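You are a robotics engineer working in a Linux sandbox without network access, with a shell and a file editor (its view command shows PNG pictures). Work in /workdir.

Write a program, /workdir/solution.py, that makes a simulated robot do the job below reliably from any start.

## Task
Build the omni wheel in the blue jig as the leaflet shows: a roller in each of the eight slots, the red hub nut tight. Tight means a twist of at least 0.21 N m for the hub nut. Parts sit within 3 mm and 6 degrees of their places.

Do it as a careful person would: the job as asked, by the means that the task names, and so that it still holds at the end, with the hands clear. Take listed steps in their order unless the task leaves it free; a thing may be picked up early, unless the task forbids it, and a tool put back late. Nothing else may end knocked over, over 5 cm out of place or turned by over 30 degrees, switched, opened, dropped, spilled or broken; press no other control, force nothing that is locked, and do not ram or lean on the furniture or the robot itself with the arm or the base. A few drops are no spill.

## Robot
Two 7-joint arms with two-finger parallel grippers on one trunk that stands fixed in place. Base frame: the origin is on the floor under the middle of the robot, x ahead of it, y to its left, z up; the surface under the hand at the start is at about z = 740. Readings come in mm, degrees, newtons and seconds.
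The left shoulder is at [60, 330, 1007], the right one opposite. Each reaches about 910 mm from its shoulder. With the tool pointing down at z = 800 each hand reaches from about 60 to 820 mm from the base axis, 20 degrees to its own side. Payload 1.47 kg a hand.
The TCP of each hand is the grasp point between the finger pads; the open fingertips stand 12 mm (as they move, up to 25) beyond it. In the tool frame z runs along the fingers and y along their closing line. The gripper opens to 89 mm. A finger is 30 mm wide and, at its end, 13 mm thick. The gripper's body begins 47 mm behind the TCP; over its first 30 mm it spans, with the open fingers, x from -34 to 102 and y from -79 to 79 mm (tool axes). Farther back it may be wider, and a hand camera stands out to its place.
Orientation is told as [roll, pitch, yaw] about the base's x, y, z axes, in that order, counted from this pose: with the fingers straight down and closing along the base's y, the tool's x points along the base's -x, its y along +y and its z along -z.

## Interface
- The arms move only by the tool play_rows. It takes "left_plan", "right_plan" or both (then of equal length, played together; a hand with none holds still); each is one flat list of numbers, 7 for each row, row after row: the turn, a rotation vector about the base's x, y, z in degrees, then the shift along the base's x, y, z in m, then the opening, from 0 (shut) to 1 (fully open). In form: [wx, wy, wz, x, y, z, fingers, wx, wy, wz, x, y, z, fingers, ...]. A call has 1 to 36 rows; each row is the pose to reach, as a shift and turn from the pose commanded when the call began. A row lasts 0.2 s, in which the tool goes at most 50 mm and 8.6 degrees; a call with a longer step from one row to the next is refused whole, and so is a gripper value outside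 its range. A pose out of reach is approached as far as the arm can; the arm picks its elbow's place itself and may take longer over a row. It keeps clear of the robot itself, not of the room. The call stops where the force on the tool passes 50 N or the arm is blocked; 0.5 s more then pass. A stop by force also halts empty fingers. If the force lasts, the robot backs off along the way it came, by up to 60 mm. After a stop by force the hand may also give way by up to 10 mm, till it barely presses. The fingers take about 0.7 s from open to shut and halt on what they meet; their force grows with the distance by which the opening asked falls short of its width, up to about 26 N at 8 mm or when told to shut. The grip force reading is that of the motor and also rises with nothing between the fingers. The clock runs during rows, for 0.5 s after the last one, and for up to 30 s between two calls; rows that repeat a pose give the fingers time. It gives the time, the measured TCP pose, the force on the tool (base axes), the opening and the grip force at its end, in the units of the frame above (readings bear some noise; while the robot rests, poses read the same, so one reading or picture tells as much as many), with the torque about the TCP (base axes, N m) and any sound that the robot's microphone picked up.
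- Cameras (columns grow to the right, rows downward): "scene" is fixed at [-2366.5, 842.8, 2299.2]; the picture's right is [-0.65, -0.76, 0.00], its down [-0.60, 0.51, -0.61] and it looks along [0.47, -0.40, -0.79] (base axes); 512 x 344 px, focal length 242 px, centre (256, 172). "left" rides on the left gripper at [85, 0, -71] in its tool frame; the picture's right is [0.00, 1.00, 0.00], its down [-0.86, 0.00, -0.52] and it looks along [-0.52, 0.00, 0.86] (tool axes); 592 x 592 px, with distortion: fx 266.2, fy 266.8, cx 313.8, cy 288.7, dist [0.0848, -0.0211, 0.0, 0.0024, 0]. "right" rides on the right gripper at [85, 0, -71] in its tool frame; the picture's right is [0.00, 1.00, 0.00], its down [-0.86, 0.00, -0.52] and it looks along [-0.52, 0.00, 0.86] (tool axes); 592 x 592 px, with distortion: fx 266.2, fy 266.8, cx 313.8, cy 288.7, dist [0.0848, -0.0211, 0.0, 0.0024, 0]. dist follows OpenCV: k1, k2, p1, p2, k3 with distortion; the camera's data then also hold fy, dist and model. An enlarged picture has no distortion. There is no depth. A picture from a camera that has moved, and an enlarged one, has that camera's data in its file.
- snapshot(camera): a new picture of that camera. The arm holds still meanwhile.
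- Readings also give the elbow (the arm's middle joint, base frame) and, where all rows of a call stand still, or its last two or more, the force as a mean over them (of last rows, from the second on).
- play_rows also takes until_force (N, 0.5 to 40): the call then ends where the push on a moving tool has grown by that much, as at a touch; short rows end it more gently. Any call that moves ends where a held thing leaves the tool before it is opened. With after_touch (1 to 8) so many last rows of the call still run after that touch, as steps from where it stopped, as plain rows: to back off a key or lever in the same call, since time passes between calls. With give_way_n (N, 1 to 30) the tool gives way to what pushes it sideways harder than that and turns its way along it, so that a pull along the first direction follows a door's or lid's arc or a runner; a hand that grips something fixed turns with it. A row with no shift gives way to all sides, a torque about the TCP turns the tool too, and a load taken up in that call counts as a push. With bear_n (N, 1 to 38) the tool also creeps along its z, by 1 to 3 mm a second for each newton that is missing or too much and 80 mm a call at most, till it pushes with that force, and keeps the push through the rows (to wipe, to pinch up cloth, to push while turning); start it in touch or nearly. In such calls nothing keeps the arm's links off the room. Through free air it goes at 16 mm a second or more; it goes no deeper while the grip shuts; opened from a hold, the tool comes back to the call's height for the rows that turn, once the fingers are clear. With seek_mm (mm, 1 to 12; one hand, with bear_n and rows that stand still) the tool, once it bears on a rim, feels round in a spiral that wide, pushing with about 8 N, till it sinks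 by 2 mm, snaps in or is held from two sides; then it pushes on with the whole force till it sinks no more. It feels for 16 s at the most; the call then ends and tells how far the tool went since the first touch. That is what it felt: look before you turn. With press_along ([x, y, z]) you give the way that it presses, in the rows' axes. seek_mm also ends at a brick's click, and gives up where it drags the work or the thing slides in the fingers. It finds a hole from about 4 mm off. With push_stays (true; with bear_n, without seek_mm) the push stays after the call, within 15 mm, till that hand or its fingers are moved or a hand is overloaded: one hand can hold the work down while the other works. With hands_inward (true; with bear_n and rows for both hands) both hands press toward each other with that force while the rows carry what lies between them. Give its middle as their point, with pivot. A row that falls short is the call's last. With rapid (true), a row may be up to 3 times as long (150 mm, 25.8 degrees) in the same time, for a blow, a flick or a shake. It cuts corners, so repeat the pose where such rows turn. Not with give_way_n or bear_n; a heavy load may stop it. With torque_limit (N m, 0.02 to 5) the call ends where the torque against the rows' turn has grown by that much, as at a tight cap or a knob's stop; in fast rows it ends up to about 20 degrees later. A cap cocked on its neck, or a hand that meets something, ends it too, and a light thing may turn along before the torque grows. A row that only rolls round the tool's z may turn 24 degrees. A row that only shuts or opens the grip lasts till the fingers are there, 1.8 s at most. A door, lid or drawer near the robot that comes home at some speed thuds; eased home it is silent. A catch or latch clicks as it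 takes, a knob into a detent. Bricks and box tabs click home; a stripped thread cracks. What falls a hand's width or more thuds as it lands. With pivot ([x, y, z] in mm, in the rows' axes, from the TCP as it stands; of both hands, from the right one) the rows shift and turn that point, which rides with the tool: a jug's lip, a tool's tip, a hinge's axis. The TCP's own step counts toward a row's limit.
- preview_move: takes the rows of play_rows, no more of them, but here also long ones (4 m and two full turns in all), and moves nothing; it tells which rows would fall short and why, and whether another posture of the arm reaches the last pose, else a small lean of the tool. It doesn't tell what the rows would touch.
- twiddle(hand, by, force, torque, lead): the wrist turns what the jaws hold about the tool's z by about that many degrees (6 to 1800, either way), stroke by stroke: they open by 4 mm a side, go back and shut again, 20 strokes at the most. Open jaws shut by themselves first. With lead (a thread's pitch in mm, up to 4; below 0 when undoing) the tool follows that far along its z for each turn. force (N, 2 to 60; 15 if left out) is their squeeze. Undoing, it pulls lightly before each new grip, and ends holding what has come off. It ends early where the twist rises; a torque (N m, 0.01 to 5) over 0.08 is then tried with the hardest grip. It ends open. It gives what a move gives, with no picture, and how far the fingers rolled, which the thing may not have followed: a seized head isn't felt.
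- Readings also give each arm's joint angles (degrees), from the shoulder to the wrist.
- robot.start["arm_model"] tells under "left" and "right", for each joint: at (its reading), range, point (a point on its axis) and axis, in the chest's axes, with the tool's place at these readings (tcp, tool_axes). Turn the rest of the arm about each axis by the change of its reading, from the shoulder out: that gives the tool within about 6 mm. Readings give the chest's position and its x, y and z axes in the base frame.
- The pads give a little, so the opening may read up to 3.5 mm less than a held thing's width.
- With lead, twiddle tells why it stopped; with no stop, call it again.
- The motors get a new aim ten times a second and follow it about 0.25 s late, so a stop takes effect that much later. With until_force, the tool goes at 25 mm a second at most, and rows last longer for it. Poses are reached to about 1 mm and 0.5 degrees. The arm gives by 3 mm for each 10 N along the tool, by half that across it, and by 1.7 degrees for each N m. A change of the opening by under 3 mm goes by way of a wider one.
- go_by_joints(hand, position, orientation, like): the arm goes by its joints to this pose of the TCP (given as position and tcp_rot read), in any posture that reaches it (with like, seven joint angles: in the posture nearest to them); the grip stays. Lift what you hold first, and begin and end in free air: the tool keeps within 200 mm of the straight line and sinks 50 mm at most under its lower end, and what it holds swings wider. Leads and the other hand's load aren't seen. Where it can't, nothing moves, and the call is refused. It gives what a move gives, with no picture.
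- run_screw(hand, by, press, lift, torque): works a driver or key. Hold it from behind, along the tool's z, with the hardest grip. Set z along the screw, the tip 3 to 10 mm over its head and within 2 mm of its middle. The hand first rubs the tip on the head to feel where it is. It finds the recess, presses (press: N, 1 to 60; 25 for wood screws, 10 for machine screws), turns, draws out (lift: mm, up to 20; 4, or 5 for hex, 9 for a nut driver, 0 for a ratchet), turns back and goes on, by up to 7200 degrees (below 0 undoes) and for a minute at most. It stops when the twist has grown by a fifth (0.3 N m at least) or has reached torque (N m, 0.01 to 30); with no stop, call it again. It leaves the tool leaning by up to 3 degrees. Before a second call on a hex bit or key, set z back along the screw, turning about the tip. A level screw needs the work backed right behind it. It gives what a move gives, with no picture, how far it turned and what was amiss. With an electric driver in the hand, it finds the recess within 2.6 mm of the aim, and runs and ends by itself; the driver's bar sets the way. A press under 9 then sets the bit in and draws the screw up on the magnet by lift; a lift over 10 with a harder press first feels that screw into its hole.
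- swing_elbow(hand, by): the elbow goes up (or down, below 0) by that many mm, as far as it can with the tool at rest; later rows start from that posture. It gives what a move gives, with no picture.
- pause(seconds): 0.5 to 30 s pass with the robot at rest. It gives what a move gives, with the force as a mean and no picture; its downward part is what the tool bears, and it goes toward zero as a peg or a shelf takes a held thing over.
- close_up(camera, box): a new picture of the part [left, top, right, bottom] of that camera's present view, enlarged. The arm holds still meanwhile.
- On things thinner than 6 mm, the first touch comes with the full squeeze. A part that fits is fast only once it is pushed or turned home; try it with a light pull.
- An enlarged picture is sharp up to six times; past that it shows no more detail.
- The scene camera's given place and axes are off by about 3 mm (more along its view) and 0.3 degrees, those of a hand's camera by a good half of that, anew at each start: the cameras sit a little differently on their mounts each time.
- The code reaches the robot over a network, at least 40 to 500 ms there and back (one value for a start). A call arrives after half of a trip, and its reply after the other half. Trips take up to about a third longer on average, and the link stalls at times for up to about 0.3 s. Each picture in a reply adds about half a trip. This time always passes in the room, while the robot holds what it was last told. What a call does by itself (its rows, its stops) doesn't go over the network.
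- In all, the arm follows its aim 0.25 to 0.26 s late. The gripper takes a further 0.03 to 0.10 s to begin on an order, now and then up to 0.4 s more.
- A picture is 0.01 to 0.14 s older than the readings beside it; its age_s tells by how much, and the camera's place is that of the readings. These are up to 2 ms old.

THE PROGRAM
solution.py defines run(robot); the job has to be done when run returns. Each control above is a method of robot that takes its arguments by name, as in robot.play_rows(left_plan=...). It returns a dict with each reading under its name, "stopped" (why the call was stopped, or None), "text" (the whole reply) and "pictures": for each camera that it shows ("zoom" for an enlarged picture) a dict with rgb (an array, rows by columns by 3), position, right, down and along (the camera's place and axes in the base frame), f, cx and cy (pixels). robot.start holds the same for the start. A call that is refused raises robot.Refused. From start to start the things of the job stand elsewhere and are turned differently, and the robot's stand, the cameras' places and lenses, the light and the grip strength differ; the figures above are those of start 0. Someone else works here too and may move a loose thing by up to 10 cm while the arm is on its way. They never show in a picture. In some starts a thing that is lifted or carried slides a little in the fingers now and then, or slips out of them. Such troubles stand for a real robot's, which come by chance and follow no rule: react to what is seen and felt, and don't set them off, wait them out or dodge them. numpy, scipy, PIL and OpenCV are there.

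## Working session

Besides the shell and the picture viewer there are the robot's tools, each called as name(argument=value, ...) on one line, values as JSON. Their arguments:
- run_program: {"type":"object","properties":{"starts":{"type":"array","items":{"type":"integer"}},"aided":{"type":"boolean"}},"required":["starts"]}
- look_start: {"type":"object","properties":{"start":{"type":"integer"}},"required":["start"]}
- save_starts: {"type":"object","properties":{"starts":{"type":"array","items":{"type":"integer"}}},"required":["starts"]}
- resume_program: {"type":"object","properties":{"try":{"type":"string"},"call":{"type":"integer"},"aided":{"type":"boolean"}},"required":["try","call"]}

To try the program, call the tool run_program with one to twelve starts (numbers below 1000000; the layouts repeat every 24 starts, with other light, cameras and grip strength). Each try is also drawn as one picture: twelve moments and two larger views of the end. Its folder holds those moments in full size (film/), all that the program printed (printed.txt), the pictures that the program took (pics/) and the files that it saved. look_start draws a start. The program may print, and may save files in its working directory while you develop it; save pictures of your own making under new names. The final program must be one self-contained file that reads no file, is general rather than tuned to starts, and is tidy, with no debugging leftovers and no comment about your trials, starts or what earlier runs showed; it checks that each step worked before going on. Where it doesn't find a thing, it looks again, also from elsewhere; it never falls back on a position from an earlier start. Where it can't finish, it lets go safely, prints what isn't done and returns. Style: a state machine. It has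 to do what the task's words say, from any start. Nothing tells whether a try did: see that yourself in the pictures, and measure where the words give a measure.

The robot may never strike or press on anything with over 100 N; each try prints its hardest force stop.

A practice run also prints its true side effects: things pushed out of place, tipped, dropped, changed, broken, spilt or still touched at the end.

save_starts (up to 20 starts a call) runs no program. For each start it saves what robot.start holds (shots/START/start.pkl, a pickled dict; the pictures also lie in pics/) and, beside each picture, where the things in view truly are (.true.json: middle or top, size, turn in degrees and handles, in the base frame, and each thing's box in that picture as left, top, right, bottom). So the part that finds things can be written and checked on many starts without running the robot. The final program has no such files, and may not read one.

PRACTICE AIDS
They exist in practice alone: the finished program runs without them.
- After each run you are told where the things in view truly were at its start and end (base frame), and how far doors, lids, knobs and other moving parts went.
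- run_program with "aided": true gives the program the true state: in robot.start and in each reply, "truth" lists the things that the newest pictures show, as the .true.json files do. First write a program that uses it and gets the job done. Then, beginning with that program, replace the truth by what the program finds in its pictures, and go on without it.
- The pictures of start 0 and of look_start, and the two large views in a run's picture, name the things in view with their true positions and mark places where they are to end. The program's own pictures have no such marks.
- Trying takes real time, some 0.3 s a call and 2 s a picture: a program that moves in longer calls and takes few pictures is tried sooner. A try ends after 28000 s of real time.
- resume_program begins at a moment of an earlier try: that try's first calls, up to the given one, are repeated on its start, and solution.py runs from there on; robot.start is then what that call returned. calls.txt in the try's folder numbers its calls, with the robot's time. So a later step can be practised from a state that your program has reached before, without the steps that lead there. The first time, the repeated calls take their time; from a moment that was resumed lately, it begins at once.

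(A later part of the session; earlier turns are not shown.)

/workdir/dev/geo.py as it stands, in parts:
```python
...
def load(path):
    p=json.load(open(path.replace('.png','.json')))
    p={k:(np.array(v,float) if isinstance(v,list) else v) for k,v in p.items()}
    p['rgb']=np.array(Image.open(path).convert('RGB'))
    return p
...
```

```bash
cd /workdir; grep -h "joint 1" runs/014_start1/log.txt | cut -c1-500; ls runs/014_start5/pics | grep png | sed -n 1,40p | tr '\n' ' '; ls runs/014_start4; python - <<'E'
import pickle
st=pickle.load(open('/workdir/shots/0/start.pkl','rb'))
for h in ('left','right'):
    print(h,st['arm_model'][h])
E
```

```text
  #187 400.6 l [741.8  43.1 812.3   0.  -12.   10. ] err [-7.8  6.3 40.8 -0.2  0.3  3.8] F [-0.4 -0.6  0.2] T [0.03, -0.06, 0.02] w 47.9  ['left hand out of reach, approached as far as the arm can: row 13 (row 13: joint 1 at its end (1 is at the shoulder); short by 14.0 mm and 3.0 degrees)']
  #189 403.4 l [734.3  50.4 870.   -0.1 -11.8  13.9] err [ 0.1  1.3 -3.1 -0.1  0.   0. ] F [ 0.7  0.3 -0.6] T [0.01, 0.01, -0.01] w 47.9  ['left hand out of reach, approached as far as the arm can: row 3 (row 3: joint 1 at its end (1 is at the shoulder); short by 3.0 mm and 0.0 degrees)']
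  #209 442.9 l [638.1  60.  858.1   0.1 -18.2 122.2] err [ 95.4 -17.    0.4  -0.1   0.1 -98.7] F [0.3 0.1 0.9] T [-0.03, -0.03, -0.01] w 30.9  ['left hand out of reach, approached as far as the arm can: row 5 (row 5: joint 1 at its end (1 is at the shoulder); short by 3.0 mm and 6.0 degrees)']
000_left.png 000_right.png 000_scene.png 003_left.png 004_right.png 005_zoom.png 007_zoom.png 008_zoom.png 009_zoom.png 010_zoom.png 011_zoom.png 013_zoom.png 017_zoom.png 019_zoom.png 022_zoom.png 024_zoom.png 028_zoom.png 031_zoom.png 033_zoom.png 036_zoom.png 038_zoom.png 046_zoom.png 052_zoom.png 055_zoom.png 066_left.png 071_right.png 077_left.png 078_right.png 079_zoom.png 080_zoom.png 081_zoom.png 082_zoom.png 086_zoom.png 093_zoom.png 099_zoom.png 102_zoom.png 109_zoom.png 114_zoom.png 117_zoom.png 124_zoom.png calls.txt
film
film.png
k0005_scan.jpg
k0006_scan.jpg
k0007_scan.jpg
k0008_scan.jpg
k0009_scan.jpg
k0010_scan.jpg
k0011_scan.jpg
k0031_pick.jpg
k0037_load.jpg
log.txt
pics
printed.txt
solution.py
left {'at': [39.6, -13.84, -13.92, 121.3, -3.47, 72.18, -152.89], 'range': [[-175.0, 175.0], [-116.0, 118.0], [-175.0, 175.0], [-3.0, 181.0], [-175.0, 175.0], [-95.0, 178.0], [-175.0, 175.0]], 'point': [[60.0, 330.0, 0.0], [60.0, 330.0, 0.0], [6.0, 374.7, 284.5], [52.2, 352.9, 296.7], [365.6, 197.6, 265.5], [365.6, 197.6, 265.5], [433.2, 162.9, 168.6]], 'axis': [[0.0, 0.0, -1.0], [0.6374, 0.7705, 0.0], [0.1843, -0.1525, -0.971], [0.4387, 0.8968, -0.0575], [-0.8473, 0.4341, 0.3059], [0.456, 0.89, 0.0001], [-0.0001, 0.0, 1.0]], 'slides': [False, False, False, False, False, False, False], 'tcp': [433.2, 162.9, 18.8], 'tool_axes': [[-1.0, 0.0003, -0.0001], [0.0003, 1.0, 0.0], [0.0001, 0.0, -1.0]]}
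right {'at': [-55.38, 40.53, 82.91, 93.03, -40.52, 83.08, -148.79], 'range': [[-175.0, 175.0], [-116.0, 118.0], [-175.0, 175.0], [-3.0, 181.0], [-175.0, 175.0], [-95.0, 178.0], [-175.0, 175.0]], 'point': [[60.0, -330.0, 0.0], [60.0, -330.0, 0.0], [168.2, -486.7, 222.7], [213.9, -461.1, 218.5], [536.8, -324.4, 235.8], [536.8, -324.4, 235.8], [601.9, -285.0, 138.8]], 'axis': [[0.0, 0.0, 1.0], [0.8229, 0.5682, 0.0], [0.3692, -0.5348, 0.7601], [-0.327, 0.6908, 0.6449], [0.8492, 0.5142, -0.1202], [-0.518, 0.8554, -0.0001], [0.0003, 0.0001, -1.0]], 'slides': [False, False, False, False, False, False, False], 'tcp': [601.9, -285.0, -11.0], 'tool_axes': [[-1.0, 0.0002, -0.0003], [0.0002, 1.0, 0.0001], [0.0003, 0.0001, -1.0]]}
```

```bash
cd /workdir; ls; ls dev runs; wc -l dev/p*.py; cat dev/p1_geometry.py
```

```text
dev
pics
runs
shots
solution.py
start0
dev:
base.py
dbg.py
geo.py
layouts.pkl
lg.sh
mk.sh
mont.py
p1_geometry.py
p2_vision.py
p3_find.py
p4_hand.py
p5_bench.py
p6_job.py
t.py

runs:
003_start0
004_start0
005_start0
006_start0
006_start1
006_start10
006_start11
006_start2
006_start3
006_start4
006_start5
006_start6
006_start7
006_start8
006_start9
007_start11
008_start0
009_start0
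010_start0
011_start0
012_start0
013_start0
014_start1
014_start2
014_start3
014_start4
014_start5
014_start6
  316 dev/p1_geometry.py
  172 dev/p2_vision.py
  135 dev/p3_find.py
  300 dev/p4_hand.py
  180 dev/p5_bench.py
  425 dev/p6_job.py
 1528 total
"""Builds the omni wheel in its jig: lower plate, eight rollers, upper plate, hub nut.

Lengths are in mm and angles in degrees. A pose is [x, y, z, roll, pitch, yaw] in the base
frame. A hand's own frame equals the base frame when its fingers point straight down: the
camera then sits towards -x and the fingers close along y.
"""
import enum
import itertools

import cv2
import numpy as np
from scipy.ndimage import gaussian_filter1d, maximum_filter1d, uniform_filter1d
from scipy.spatial.transform import Rotation

TABLE = 740.0

JIG_TOP, JIG_HALF, POCKET_HALF = 34.0, 19.0, 12.54
PLATE_R, SLOT_HALF, SLOT_ROOT = 49.85, 6.0, 26.85
AXLE_R, AXLE_DROP, NOTCH_HALF, NOTCH_END = 42.0, 2.0, 2.44, 11.3
FOOT, LOWER_TOP, STUD_TOP = 11.3, 23.0, 52.0
UPPER_TOP, HUB_TOP, HUB_R, HUB_BORE = 6.0, 16.0, 15.5, 8.3
NUT_TOP, NUT_R, NUT_BORE = 13.0, 15.4, 6.4
TYRE_RING, TYRE_TUBE, DRUM_R, DRUM_HALF, PIN_R, PIN_HALF = 10.85, 3.0, 10.9, 5.0, 1.6, 10.5
RACK_HALF, RACK_SIDE, RACK_BASE = 92.0, 26.0, 5.0
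RAIL_IN, RAIL_OUT, RAIL_TOP, RACK_AXLE = 6.1, 11.8, 22.8, 21.0
RACK_SEATS = (-66.0, -22.0, 22.0, 66.0)
LEAFLET_HALF, LEAFLET_DEPTH, LEAFLET_TOP = 210.0, 193.0, 265.0


# ---------------------------------------------------------------- poses

def pose(x=0.0, y=0.0, z=0.0, roll=0.0, pitch=0.0, yaw=0.0):
    return np.array([x, y, z, roll, pitch, yaw], float)


def axes_of(p):
    """The rotation matrix of a pose."""
    a = np.radians(p[3:6])
    (cr, cp, cy), (sr, sp, sy) = np.cos(a), np.sin(a)
    return np.array([[cy * cp, cy * sp * sr - sy * cr, cy * sp * cr + sy * sr],
                     [sy * cp, sy * sp * sr + cy * cr, sy * sp * cr - cy * sr],
                     [-sp, cp * sr, cp * cr]])


def pose_of(position, axes):
    angles = [np.arctan2(axes[2, 1], axes[2, 2]), -np.arcsin(np.clip(axes[2, 0], -1, 1)),
              np.arctan2(axes[1, 0], axes[0, 0])]
    return np.r_[position, np.degrees(angles)]


def to_base(p, points):
    return np.asarray(points, float) @ axes_of(p).T + p[:3]


def to_local(p, points):
    return (np.asarray(points, float) - p[:3]) @ axes_of(p)


def compose(a, b):
    return pose_of(to_base(a, b[:3]), axes_of(a) @ axes_of(b))


def inverse(p):
    return pose_of(to_local(p, np.zeros(3)), axes_of(p).T)


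def raised(p, height):
    return p + pose(z=height)


def wrap(angle, period=360.0):
    return (angle + period / 2) % period - period / 2


def heading(angle):
    return np.array([np.cos(np.radians(angle)), np.sin(np.radians(angle)), 0.0])


def unit(vectors):
    return vectors / np.maximum(np.linalg.norm(vectors, axis=-1, keepdims=True), 1e-9)


def apart(a, b):
    """The distance of two places, seen from above."""
    return float(np.hypot(a[0] - b[0], a[1] - b[1]))


def tilt_of(p):
    return float(np.degrees(np.arccos(np.clip(axes_of(p)[2, 2], -1, 1))))


# ---------------------------------------------------------------- shapes of the parts

def line(a, b, step=1.5, margin=0.8):
    """Edge samples, as rows of point and tangent, along a straight edge."""
    a, b = np.array(a, float), np.array(b, float)
    length = np.linalg.norm(b - a)
    count = max(2, int((length - 2 * margin) / step) + 1)
    along = np.linspace(margin, length - margin, count)[:, None]
    return np.c_[a + along * unit(b - a), np.tile(unit(b - a), (count, 1))]


def arc(radius, z, count, start=0.0, end=360.0):
    t = np.radians(start + (np.arange(count) + 0.5) / count * (end - start))
    return np.c_[radius * np.cos(t), radius * np.sin(t), np.full(count, z),
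                 -np.sin(t), np.cos(t), np.zeros(count)]


def repeated(edges, count):
    edges = np.vstack(edges)
    turns = [axes_of(pose(yaw=360.0 * k / count)).T for k in range(count)]
    return np.vstack([np.c_[edges[:, :3] @ t, edges[:, 3:] @ t] for t in turns])


def in_drum(points, radius, low, high):
    return ((np.hypot(points[..., 0], points[..., 1]) < radius - 0.3)
            & (points[..., 2] > low + 0.3) & (points[..., 2] < high - 0.3))


def in_box(points, low, high):
    return np.all((points > np.add(low, 0.3)) & (points < np.subtract(high, 0.3)), axis=-1)


def in_spokes(points, low, high):
    radius = np.hypot(points[..., 0], points[..., 1])
    angle = wrap(np.arctan2(points[..., 1], points[..., 0]), np.pi / 4)
    in_slot = ((np.abs(radius * np.sin(angle)) < SLOT_HALF + 0.3)
               & (radius * np.cos(angle) > SLOT_ROOT - 0.3))
    return in_drum(points, PLATE_R, low, high) & ~in_slot


def spoke_edges(z, notched=False, step=2.5):
    mouth = np.sqrt(PLATE_R ** 2 - SLOT_HALF ** 2)
    gap = np.degrees(np.arcsin(SLOT_HALF / PLATE_R)) + 1
    edges = [arc(PLATE_R, z, int(25 / step), gap, 45 - gap),
             line([SLOT_ROOT, -SLOT_HALF, z], [SLOT_ROOT, SLOT_HALF, z], step)]
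    near, far = AXLE_R - NOTCH_HALF, AXLE_R + NOTCH_HALF
    side = [(SLOT_ROOT, SLOT_HALF), (mouth, SLOT_HALF)]
    if notched:
        side[1:1] = [(near, SLOT_HALF), (near, NOTCH_END), (far, NOTCH_END), (far, SLOT_HALF)]
    for sign in (1, -1):
        edges += [line([a[0], sign * a[1], z], [b[0], sign * b[1], z], step, 1.0)
                  for a, b in zip(side, side[1:])]
    return repeated(edges, 8)


class Shape:
    """What a camera can see of a thing: its edges, and its body, which hides other edges.

    The origin of an upright thing is the middle of its underside. It looks the same after a
    turn by its period. The fingers meet it at grip_width, their tips at grip_height.
    """
    name = ""
    radius, top, period = 50.0, 0.0, 360.0
    grip_width, grip_height = 0.0, 0.0

    def edges(self, eye):
        raise NotImplementedError

    def contains(self, points):
        raise NotImplementedError


class Jig(Shape):
    name = "jig"
    radius, top, period = 27.0, JIG_TOP, 90.0

    def edges(self, eye):
        return repeated([line([h, -h, JIG_TOP], [h, h, JIG_TOP], margin=2.0)
                         for h in (JIG_HALF, POCKET_HALF)], 4)

    def contains(self, points):
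        return in_box(points, [-JIG_HALF, -JIG_HALF, 0], [JIG_HALF, JIG_HALF, JIG_TOP])


class LowerPlate(Shape):
    name = "lower plate"
    radius, top, period = PLATE_R, LOWER_TOP, 45.0
    grip_width, grip_height = 16.0, LOWER_TOP + 3.0

    def edges(self, eye):
        return np.vstack([spoke_edges(LOWER_TOP, notched=True), spoke_edges(FOOT, step=5.0)])

    def contains(self, points):
        return (in_spokes(points, FOOT, LOWER_TOP) | in_drum(points, 9.0, FOOT, LOWER_TOP + 15)
                | in_drum(points, 7.0, FOOT, STUD_TOP + 1))


class UpperPlate(Shape):
    name = "upper plate"
    radius, top, period = PLATE_R, UPPER_TOP, 45.0
    grip_width, grip_height = 32.0, UPPER_TOP + 2.2

    def edges(self, eye):
        return np.vstack([spoke_edges(UPPER_TOP), spoke_edges(0.0, step=5.0),
                          arc(HUB_R, HUB_TOP, 40), arc(HUB_BORE, HUB_TOP, 32)])

    def contains(self, points):
        return in_spokes(points, 0, UPPER_TOP) | in_drum(points, HUB_R, 0, HUB_TOP)


class Nut(Shape):
    name = "hub nut"
    radius, top, period = NUT_R + 1, NUT_TOP, 30.0
    grip_width, grip_height = 31.5, 2.8

    def edges(self, eye):
        t = np.radians(np.arange(0, 360, 3.0))
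        r = NUT_R + 0.55 * np.cos(12 * t)
        rim = np.c_[r * np.cos(t), r * np.sin(t), np.zeros(len(t))]
        rim = np.c_[rim, unit(np.roll(rim, -1, 0) - np.roll(rim, 1, 0))]
        return np.vstack([rim + pose(z=NUT_TOP), rim[::3] + pose(z=2.0), arc(NUT_BORE, NUT_TOP, 40)])

    def contains(self, points):
        bore = np.hypot(points[..., 0], points[..., 1]) < NUT_BORE + 0.3
        return in_drum(points, NUT_R - 0.5, 0, NUT_TOP) & ~bore


class Roller(Shape):
    """The origin is its middle, and the axle runs along y."""
    name = "roller"
    radius, period = TYRE_RING + TYRE_TUBE, 180.0
    grip_width = 2 * DRUM_HALF

    def edges(self, eye):
        t = np.radians(np.arange(0, 360, 6.0))
        out = np.c_[np.cos(t), np.zeros(len(t)), np.sin(t)]
        along = np.c_[-np.sin(t), np.zeros(len(t)), np.cos(t)]
        edges = [self.tyre_outline(eye)]
        for sign in (1, -1):
            edges.append(np.c_[out * DRUM_R + [0, sign * (TYRE_TUBE - 0.05), 0], along])
            edges.append(np.c_[out * (DRUM_R - 0.6) + [0, sign * DRUM_HALF, 0], along][::2])
        return np.vstack(edges)

    @staticmethod
    def tyre_outline(eye):
        """Where sight lines graze the tyre, found as the extreme of its tube's spheres."""
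        sight = unit(np.asarray(eye, float))
        u = unit(np.cross(sight, [0.01, 1, 0.02]))
        t = np.radians(np.arange(0, 360, 4.0))[:, None]
        normal = np.cos(t) * u + np.sin(t) * np.cross(sight, u)
        tangent = np.cross(sight, normal)
        points = np.zeros_like(normal)
        for _ in range(3):
            grazing = np.cross(tangent, unit(eye - points))
            grazing *= np.sign(np.sum(grazing * normal, axis=1, keepdims=True))
            points = TYRE_RING * unit(grazing * [1, 0, 1]) + TYRE_TUBE * unit(grazing)
        return np.c_[points, tangent][np.hypot(points[:, 0], points[:, 2]) > DRUM_R + 0.5]

    def contains(self, points):
        radius, side = np.hypot(points[..., 0], points[..., 2]), np.abs(points[..., 1])
        return ((np.hypot(radius - TYRE_RING, side) < TYRE_TUBE - 0.3)
                | ((radius < DRUM_R - 0.7) & (side < DRUM_HALF - 0.3))
                | ((radius < PIN_R - 0.3) & (side < PIN_HALF)))


class Rack(Shape):
    """The rails run along x."""
    name = "rack"
    radius, top, period = RACK_HALF, RAIL_TOP, 180.0

    def edges(self, eye):
        ends = [-RACK_HALF] + [s + d for s in RACK_SEATS for d in (-2.6, 2.6)] + [RACK_HALF]
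        edges = [line([-RACK_HALF, RACK_SIDE, RACK_BASE], [RACK_HALF, RACK_SIDE, RACK_BASE], 4.0),
                 line([RACK_HALF, -RACK_SIDE, RACK_BASE], [RACK_HALF, RACK_SIDE, RACK_BASE], 2.0),
                 line([-RACK_HALF, RACK_SIDE, 0], [RACK_HALF, RACK_SIDE, 0], 8.0)]
        edges += [line([x, RAIL_IN, RAIL_TOP], [x, RAIL_OUT, RAIL_TOP]) for x in ends]
        edges += [line([a, y, RAIL_TOP], [b, y, RAIL_TOP], 3.0)
                  for a, b in zip(ends[::2], ends[1::2]) for y in (RAIL_IN, RAIL_OUT)]
        return repeated(edges, 2)

    def contains(self, points):
        folded = np.abs(points) * [1, 1, 0] + points * [0, 0, 1]
        notch = (np.abs(wrap(points[..., 0] - RACK_SEATS[0], 44.0)) < 2.9) & (points[..., 2] > RACK_AXLE - 2)
        return (in_box(folded, [-1, -1, 0], [RACK_HALF, RACK_SIDE, RACK_BASE])
                | (in_box(folded, [-1, RAIL_IN, 0], [RACK_HALF, RAIL_OUT, RAIL_TOP]) & ~notch))


def finger_length(width):
    """How far the fingertips stand beyond the TCP; the fingers swing on 55 mm links."""
    return np.sqrt(55.0 ** 2 - ((width - 18.0) / 2) ** 2) - 29.7


class Fingers(Shape):
    """A hand as far as it stands in its own camera's way."""

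    def __init__(self, width):
        self.width = width

    def contains(self, points):
        folded = np.abs(points) * [0, 1, 0] + points * [1, 0, 1]
        inner, tip = self.width / 2 - 0.5, -finger_length(self.width) - 1.5
        return (in_box(folded, [-17, inner, tip], [17, inner + 16, 50])
                | in_box(folded, [-17, inner, tip + 36], [17, inner + 36, 70])
                | in_box(folded, [-36, -1, 44], [36, 56, 90]))

    def corners(self):
        """Points that outline the whole hand, camera included."""
        side, tip = self.width / 2 + 13, -finger_length(self.width)
        boxes = [([-15, 15], [-side, side], [tip, 20]), ([-34, 34], [-53, 53], [47, 120, 200]),
                 ([-8, 8], [-89, 89], [44, 92]), ([58], [-17, 17], [80, 125]),
                 ([-95], [-15, 15], [64]), ([-113], [-15, 15], [88])]
        return np.array([corner for box in boxes for corner in itertools.product(*box)], float)


JIG, LOWER, UPPER, NUT, ROLLER, RACK = Jig(), LowerPlate(), UpperPlate(), Nut(), Roller(), Rack()


def rack_seat(rack, index):
    return compose(rack, pose(x=RACK_SEATS[index], z=RACK_AXLE))


def wheel_seat(lower, slot):
    """The pose of a roller that rests in a slot; its x points away from the hub."""
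    return compose(lower, pose(*(AXLE_R * heading(45.0 * slot))[:2], LOWER_TOP - AXLE_DROP, yaw=45.0 * slot))
```

```bash
cd /workdir; cat dev/p2_vision.py dev/p3_find.py
```

```text
# ---------------------------------------------------------------- measuring in pictures

class View:
    """A picture with its camera's place, corrected by the error of the camera's mount."""

    def __init__(self, picture, mount=np.zeros(6), blockers=()):
        self.rgb = np.asarray(picture["rgb"], np.float32)
        u, _, vt = np.linalg.svd(np.c_[picture["right"], picture["down"], picture["along"]])
        self.given_axes, self.given_eye = u @ vt, np.array(picture["position"], float)
        self.focal = np.array([picture["f"], picture.get("fy", picture["f"])])
        self.centre = np.array([picture["cx"], picture["cy"]]) - 0.5
        self.distortion = picture.get("dist")
        self.blockers = list(blockers)
        self.set_mount(mount)

    def set_mount(self, mount):
        self.eye = self.given_eye + self.given_axes @ mount[:3]
        self.axes = self.given_axes @ axes_of(mount)

    def project(self, points):
        local = (np.asarray(points, float) - self.eye) @ self.axes
        depth = np.maximum(local[..., 2], 1e-3)
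        x, y = np.clip(local[..., 0] / depth, -9, 9), np.clip(local[..., 1] / depth, -9, 9)
        if self.distortion is not None:
            k1, k2, p1, p2, k3 = self.distortion
            r2 = np.minimum(x * x + y * y, 3.0)
            gain = 1 + r2 * (k1 + r2 * (k2 + r2 * k3))
            x, y = (x * gain + 2 * p1 * x * y + p2 * (r2 + 2 * x * x),
                    y * gain + p1 * (r2 + 2 * y * y) + 2 * p2 * x * y)
        return np.stack([x, y], -1) * self.focal + self.centre

    def pixels_per_mm(self, point):
        return self.focal[0] / max((point[:3] - self.eye) @ self.axes[:, 2], 1.0)

    def in_frame(self, pixels, margin=3):
        size = np.array(self.rgb.shape[1::-1])
        return np.all((pixels > margin) & (pixels < size - 1 - margin), axis=-1)

    def sees(self, points, blockers=()):
        """Which points are in the picture with no body between them and the camera."""
        offsets = self.eye - points
        lengths = np.linalg.norm(offsets, axis=1)[:, None]
        steps = np.c_[np.tile(np.arange(0.7, 45, 0.7), (len(points), 1)),
                      np.maximum(lengths - np.arange(40, 150, 2.0), 0.7)]
        samples = points[:, None] + steps[..., None] * (offsets / lengths)[:, None]
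        free = self.in_frame(self.project(points))
        for shape, p in self.blockers + list(blockers):
            free[free] = ~shape.contains(to_local(p, samples[free])).any(axis=1)
        return free

    def colours(self, points):
        return sample(self.rgb, self.project(points))


def sample(image, pixels):
    grid = np.asarray(pixels, np.float32)
    rows = grid.reshape(-1, grid.shape[-2], 2)
    values = cv2.remap(image, rows[..., 0], rows[..., 1], cv2.INTER_LINEAR, borderMode=cv2.BORDER_REPLICATE)
    return values.reshape(grid.shape[:-1] + image.shape[2:])


def visible_edges(view, shape, p, blockers=()):
    edges = shape.edges(to_local(p, view.eye))
    return edges[view.sees(to_base(p, edges[:, :3]), [(shape, p)] + list(blockers))]


def edge_pixels(view, edges, p):
    """Where edge samples fall in the picture, and the directions across them there."""
    pixels = view.project(to_base(p, edges[:, :3]))
    along = unit(view.project(to_base(p, edges[:, :3] + 0.2 * edges[:, 3:])) - pixels)
    return pixels, along[:, ::-1] * [1, -1]


def trace_edges(view, edges, p, reach):
    """Finds the strongest colour step near each edge sample; reach is in mm."""
    pixels, across = edge_pixels(view, edges, p)
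    reach = max(1.5, reach * view.pixels_per_mm(p))
    steps = np.arange(-np.ceil(reach) - 2, np.ceil(reach) + 2.1, 0.5)
    grid = pixels[:, None] + steps[None, :, None] * across[:, None]
    along = (across[:, ::-1] * [-1, 1])[:, None]
    profile = np.mean([sample(view.rgb, grid + k * along) for k in (-1.5, 0, 1.5)], axis=0)
    slope = np.linalg.norm(gaussian_filter1d(profile, 1.6, axis=1, order=1), axis=2)
    slope /= gaussian_filter1d(profile.mean(axis=2), 3.0, axis=1) + 25
    peaks = (slope >= np.roll(slope, 1, 1)) & (slope >= np.roll(slope, -1, 1)) & (np.abs(steps) <= reach)
    merit = peaks * np.sqrt(slope) * np.exp(-(steps / reach) ** 2)
    rows, best = np.arange(len(edges)), np.clip(merit.argmax(axis=1), 1, len(steps) - 2)
    before, peak, after = (slope[rows, best + k] for k in (-1, 0, 1))
    shift = steps[best] + 0.25 * np.clip((before - after) / np.minimum(before - 2 * peak + after, -1e-9), -1, 1)
    weight = np.clip(peak / 0.02 - 0.4, 0, 1) * (merit.max(axis=1) > 0)
    return pixels + shift[:, None] * across, across, weight


def edge_misses(view, edges, p, traced):
    """The distances, in mm, of edge samples from the colour steps traced for them."""
    pixels, across, _ = traced
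    gaps = view.project(to_base(p, edges[:, :3])) - pixels
    return np.sum(gaps * across, axis=1) / view.pixels_per_mm(p)


def solve(misses, weights, values, prior, spread, scale):
    """Robust least squares: small misses, with the values held near the prior by its spread."""
    spread = np.maximum(spread, 1e-4)
    for _ in range(4):
        miss = misses(values)
        slopes = np.array([(misses(values + 0.01 * e) - miss) / 0.01 for e in np.eye(len(values))]).T
        weight = weights / (1 + (miss / scale) ** 2) / 0.4 ** 2
        values = values - np.linalg.solve((slopes.T * weight) @ slopes + np.diag(spread ** -2.0),
                                          (slopes.T * weight) @ miss + (values - prior) / spread ** 2)
    return values


def fit(view, shape, guess, spread, blockers=(), reaches=(1.6, 1.0, 0.6)):
    """Fits a shape's edges to the picture. Returns its pose and the share of edges that match."""
    p = np.array(guess, float)
    for reach in reaches:
        edges = visible_edges(view, shape, p, blockers)
        if len(edges) < 12:
            return p, 0.0
        traced = trace_edges(view, edges, p, reach)
        p = solve(lambda q: edge_misses(view, edges, q, traced), traced[2], p, guess, np.array(spread), reach / 3)
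    near = np.abs(edge_misses(view, edges, p, traced)) < max(0.25, 0.6 / view.pixels_per_mm(p))
    return p, float(np.mean(near * traced[2]))


def search(view, shape, guess, shifts, turns=(0.0,), blockers=(), blur=0.5):
    """The pose, among the guess moved by each shift and turned by each turn, with the best edges."""
    sigma = max(0.7, blur * view.pixels_per_mm(guess))
    smooth = cv2.GaussianBlur(view.rgb, (0, 0), sigma)
    smooth = np.log(smooth + 25)
    gx, gy = np.gradient(smooth, axis=1), np.gradient(smooth, axis=0)
    tensor = np.dstack([(gx * gx).sum(2), (gx * gy).sum(2), (gy * gy).sum(2)]) * np.float32(sigma ** 2)
    best, best_score = np.array(guess, float), -1.0
    for turn in turns:
        p = guess + pose(yaw=turn)
        edges = visible_edges(view, shape, p, blockers)
        if len(edges) < 12:
            continue
        edges = edges[::1 + len(edges) // 250]
        nx, ny = edge_pixels(view, edges, p)[1].T
        found = sample(tensor, view.project(to_base(p, edges[:, :3])[None] + shifts[:, None]))
        across = found[..., 0] * nx * nx + 2 * found[..., 1] * nx * ny + found[..., 2] * ny * ny
        strength = np.sqrt(np.maximum(2 * across - found[..., 0] - found[..., 2], 0))
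        scores = np.mean(strength / (strength + 0.12), axis=1)
        if scores.max() > best_score:
            best, best_score = p + pose(*shifts[scores.argmax()]), scores.max()
    return best


def grid_of(reach, step, first=(1, 0, 0), second=(0, 1, 0)):
    """Shifts that cover a square in the plane of two directions."""
    t = np.arange(-round(reach / step), round(reach / step) + 1) * step
    return (t[:, None, None] * np.array(first, float) + t[None, :, None] * np.array(second, float)).reshape(-1, 3)


def fit_mount(sightings, shape, guess, spread):
    """Fits a thing's pose and the error of the camera's mount to its poses as seen in several views."""
    data = []
    for view, p in sightings:
        edges = visible_edges(view, shape, p)
        data.append((view, edges, trace_edges(view, edges, p, 0.6)))

    def misses(values):
        for seen, _, _ in data:
            seen.set_mount(values[6:])
        return np.concatenate([edge_misses(seen, e, values[:6], traced) for seen, e, traced in data])

    weights = np.concatenate([traced[2] for _, _, traced in data])
    values = prior = np.r_[guess, np.zeros(6)]
    for scale in (5.0, 1.0, 0.3):
        values = solve(misses, weights, values, prior, np.r_[spread, 2.0, 2.0, 3.0, 0.25, 0.25, 0.25], scale)
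    return values[:6], values[6:], float(np.mean(weights * (np.abs(misses(values)) < 0.4)))

# ---------------------------------------------------------------- finding things on the bench

class BenchMap:
    """A picture redrawn as seen from above, at a height over the table; rows run along x."""
    STEP = 2.0
    X, Y = np.arange(470.0, 1010.0, STEP), np.arange(-720.0, 720.0, STEP)

    def __init__(self, view, height):
        self.view, self.z = view, TABLE + height
        self.points = np.stack(np.meshgrid(self.X, self.Y, [self.z], indexing="ij"), -1)[:, :, 0]
        coarse = self.points[2::5, 2::5]
        seen = view.sees(coarse.reshape(-1, 3)).reshape(coarse.shape[:2]).astype(np.uint8)
        self.valid = cv2.resize(cv2.erode(seen, np.ones((2, 2))), self.points.shape[1::-1],
                                interpolation=cv2.INTER_NEAREST) > 0
        self.rgb = view.colours(self.points) + 4
        bench = self.rgb[self.valid & (self.points[..., 0] > 500) & (self.points[..., 0] < 860)]
        if len(bench) < 50:
            bench = self.rgb.reshape(-1, 3)
        brightness = bench.sum(axis=1)
        self.white = np.median(bench[brightness >= np.median(brightness)], axis=0)
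        self.warm, self.red, self.light = tints(self.rgb, self.white)

    def place(self, row, column, height):
        """Where the sight line through a cell is at a height over the table."""
        sight = np.array([self.X[0] + row * self.STEP, self.Y[0] + column * self.STEP, self.z]) - self.view.eye
        return self.view.eye + sight * (TABLE + height - self.view.eye[2]) / sight[2]

    def on_table(self, row, column, height, yaw=0.0):
        return pose(*self.place(row, column, height)[:2], TABLE, yaw=yaw)

    def kernel_grid(self, half):
        t = np.arange(-int(half / self.STEP), int(half / self.STEP) + 1) * self.STEP
        return np.meshgrid(t, t, indexing="ij")

    def peaks(self, score, least, spacing):
        """The cells with the highest scores, best first and well apart."""
        score = np.where(self.valid, score, 0).astype(np.float32)
        found = []
        while score.max() > least and len(found) < 12:
            row, column = np.unravel_index(score.argmax(), score.shape)
            found.append((row, column))
            cv2.circle(score, (int(column), int(row)), int(spacing / self.STEP), 0, -1)
        return found

    def blobs(self, mask, smallest, largest):
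        mask = cv2.morphologyEx((mask & self.valid).astype(np.uint8), cv2.MORPH_CLOSE, np.ones((3, 3)))
        _, _, stats, centres = cv2.connectedComponentsWithStats(mask)
        return [centre[::-1] for area, centre in zip(stats[1:, 4] * self.STEP ** 2, centres[1:])
                if smallest < area < largest]

    def jigs(self):
        return [self.on_table(*cell, 24.0) for cell in self.blobs(self.warm < -0.5, 900, 4200)]

    def nuts(self):
        mask = (self.red > 0.6) & (self.warm < 1.45 * self.red)
        return [self.on_table(*cell, NUT_TOP / 2) for cell in self.blobs(mask, 350, 1700)]

    def plates(self, shape):
        """Tan discs with something else around them."""
        radius = np.hypot(*self.kernel_grid(64))
        inside, around = radius < PLATE_R - 3, (radius > PLATE_R + 5) & (radius < PLATE_R + 14)
        tan = (np.clip((self.warm - 0.12) / 0.15, 0, 1) * self.valid).astype(np.float32)
        score = cv2.filter2D(tan, -1, inside / inside.sum() - around / around.sum())
        return [self.on_table(*cell, shape.top - 4) for cell in self.peaks(score, 0.42, 70)]

    def racks(self):
        x, y = self.kernel_grid(112)
        wood = (np.clip((self.warm - 0.25) / 0.25, 0, 1) * self.valid).astype(np.float32)
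        yaws, scores = np.arange(-180.0, 0.0, 3.0), []
        for yaw in yaws:
            c, s, _ = heading(yaw)
            along, across = np.abs(c * x + s * y), np.abs(c * y - s * x)
            inside = (along < RACK_HALF) & (across < RACK_SIDE)
            around = (along < RACK_HALF + 14) & (across < RACK_SIDE + 12) & ~inside
            scores.append(cv2.filter2D(wood, -1, inside / inside.sum() - around / around.sum()))
        best = np.argmax(scores, axis=0)
        return [self.on_table(*cell, 8.0, yaws[best[cell]]) for cell in self.peaks(np.max(scores, axis=0), 0.42, 60)]

    def candidates(self, shape):
        finders = {JIG: self.jigs, NUT: self.nuts, RACK: self.racks}
        return finders[shape]() if shape in finders else self.plates(shape)

    def thin_lines(self):
        """How much each cell looks like part of a dark line along y between pale grounds."""
        sides = np.minimum(np.roll(self.light, 3, 0), np.roll(self.light, -3, 0))
        pale = (np.abs(np.roll(self.warm, 3, 0)) < 0.25) & (np.abs(np.roll(self.warm, -3, 0)) < 0.4)
        return np.clip((sides / self.light - 1.03) / 0.12, 0, 1) * (pale & (sides > 0.45) & self.valid)

    def bare(self):
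        """Which cells show nothing but the table."""
        steep = cv2.morphologyEx(self.light, cv2.MORPH_GRADIENT, np.ones((3, 3))) > 0.16 * self.light
        return self.valid & (np.abs(self.warm) < 0.2) & (self.light > 0.4) & ~steep


def tints(rgb, white):
    """Warmth, redness and lightness of colours, measured against the table's white."""
    red, green, blue = np.moveaxis(np.log(rgb / white), -1, 0)
    return red - blue, red - green, rgb.sum(axis=-1) / white.sum()


def find_leaflet(maps):
    """The pose of the leaflet's front foot, with x pointing into the card; None if unseen."""
    step, xs, ys = BenchMap.STEP, BenchMap.X, BenchMap.Y
    lines = maximum_filter1d(np.max([m.thin_lines() for m in maps], axis=0), 2, axis=0).astype(np.float32)
    found = []
    for yaw in np.arange(-35.0, 35.1, 0.5):
        slope = -np.tan(np.radians(yaw))
        rows, columns = np.meshgrid(np.arange(-150, len(xs) + 150), np.arange(len(ys)), indexing="ij")
        sheared = cv2.remap(lines, columns.astype(np.float32), (rows + slope * ys / step).astype(np.float32),
                            cv2.INTER_LINEAR)
        score = uniform_filter1d(sheared, int(2 * LEAFLET_HALF * heading(yaw)[0] / step), axis=1, mode="constant")
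        for row in np.nonzero(score.max(axis=1) > 0.35)[0]:
            y = ys[score[row] >= score[row].max() - 0.01].mean()
            found.append((score[row].max(), xs[0] + rows[row, 0] * step + slope * y, y, yaw))
    found = [f for f in found if f[1] > 720]
    if not found:
        return None
    best = max(found)
    _, x, y, yaw = min((f for f in found if f[0] > 0.8 * best[0] and abs(f[3] - best[3]) < 1), key=lambda f: f[1])
    return pose(x, y, TABLE, yaw=yaw)


def tyre_darkness(view, roller, white, blockers=()):
    """The share of a roller's visible tread that is as dark and grey as rubber."""
    t = np.radians(np.arange(0, 360, 8.0))
    out = np.c_[np.cos(t), np.zeros(len(t)), np.sin(t)]
    tread = out * (TYRE_RING + TYRE_TUBE)
    tread = to_base(roller, tread[np.sum(out * unit(to_local(roller, view.eye) - tread), axis=1) > 0.25])
    tread = tread[view.sees(tread, blockers)] if len(tread) else tread
    if len(tread) < 3:
        return 0.0
    warm, _, light = tints(view.colours(tread) + 4, white)
    return float(np.mean((np.abs(warm) < 0.3) & (light < 0.62)))
```

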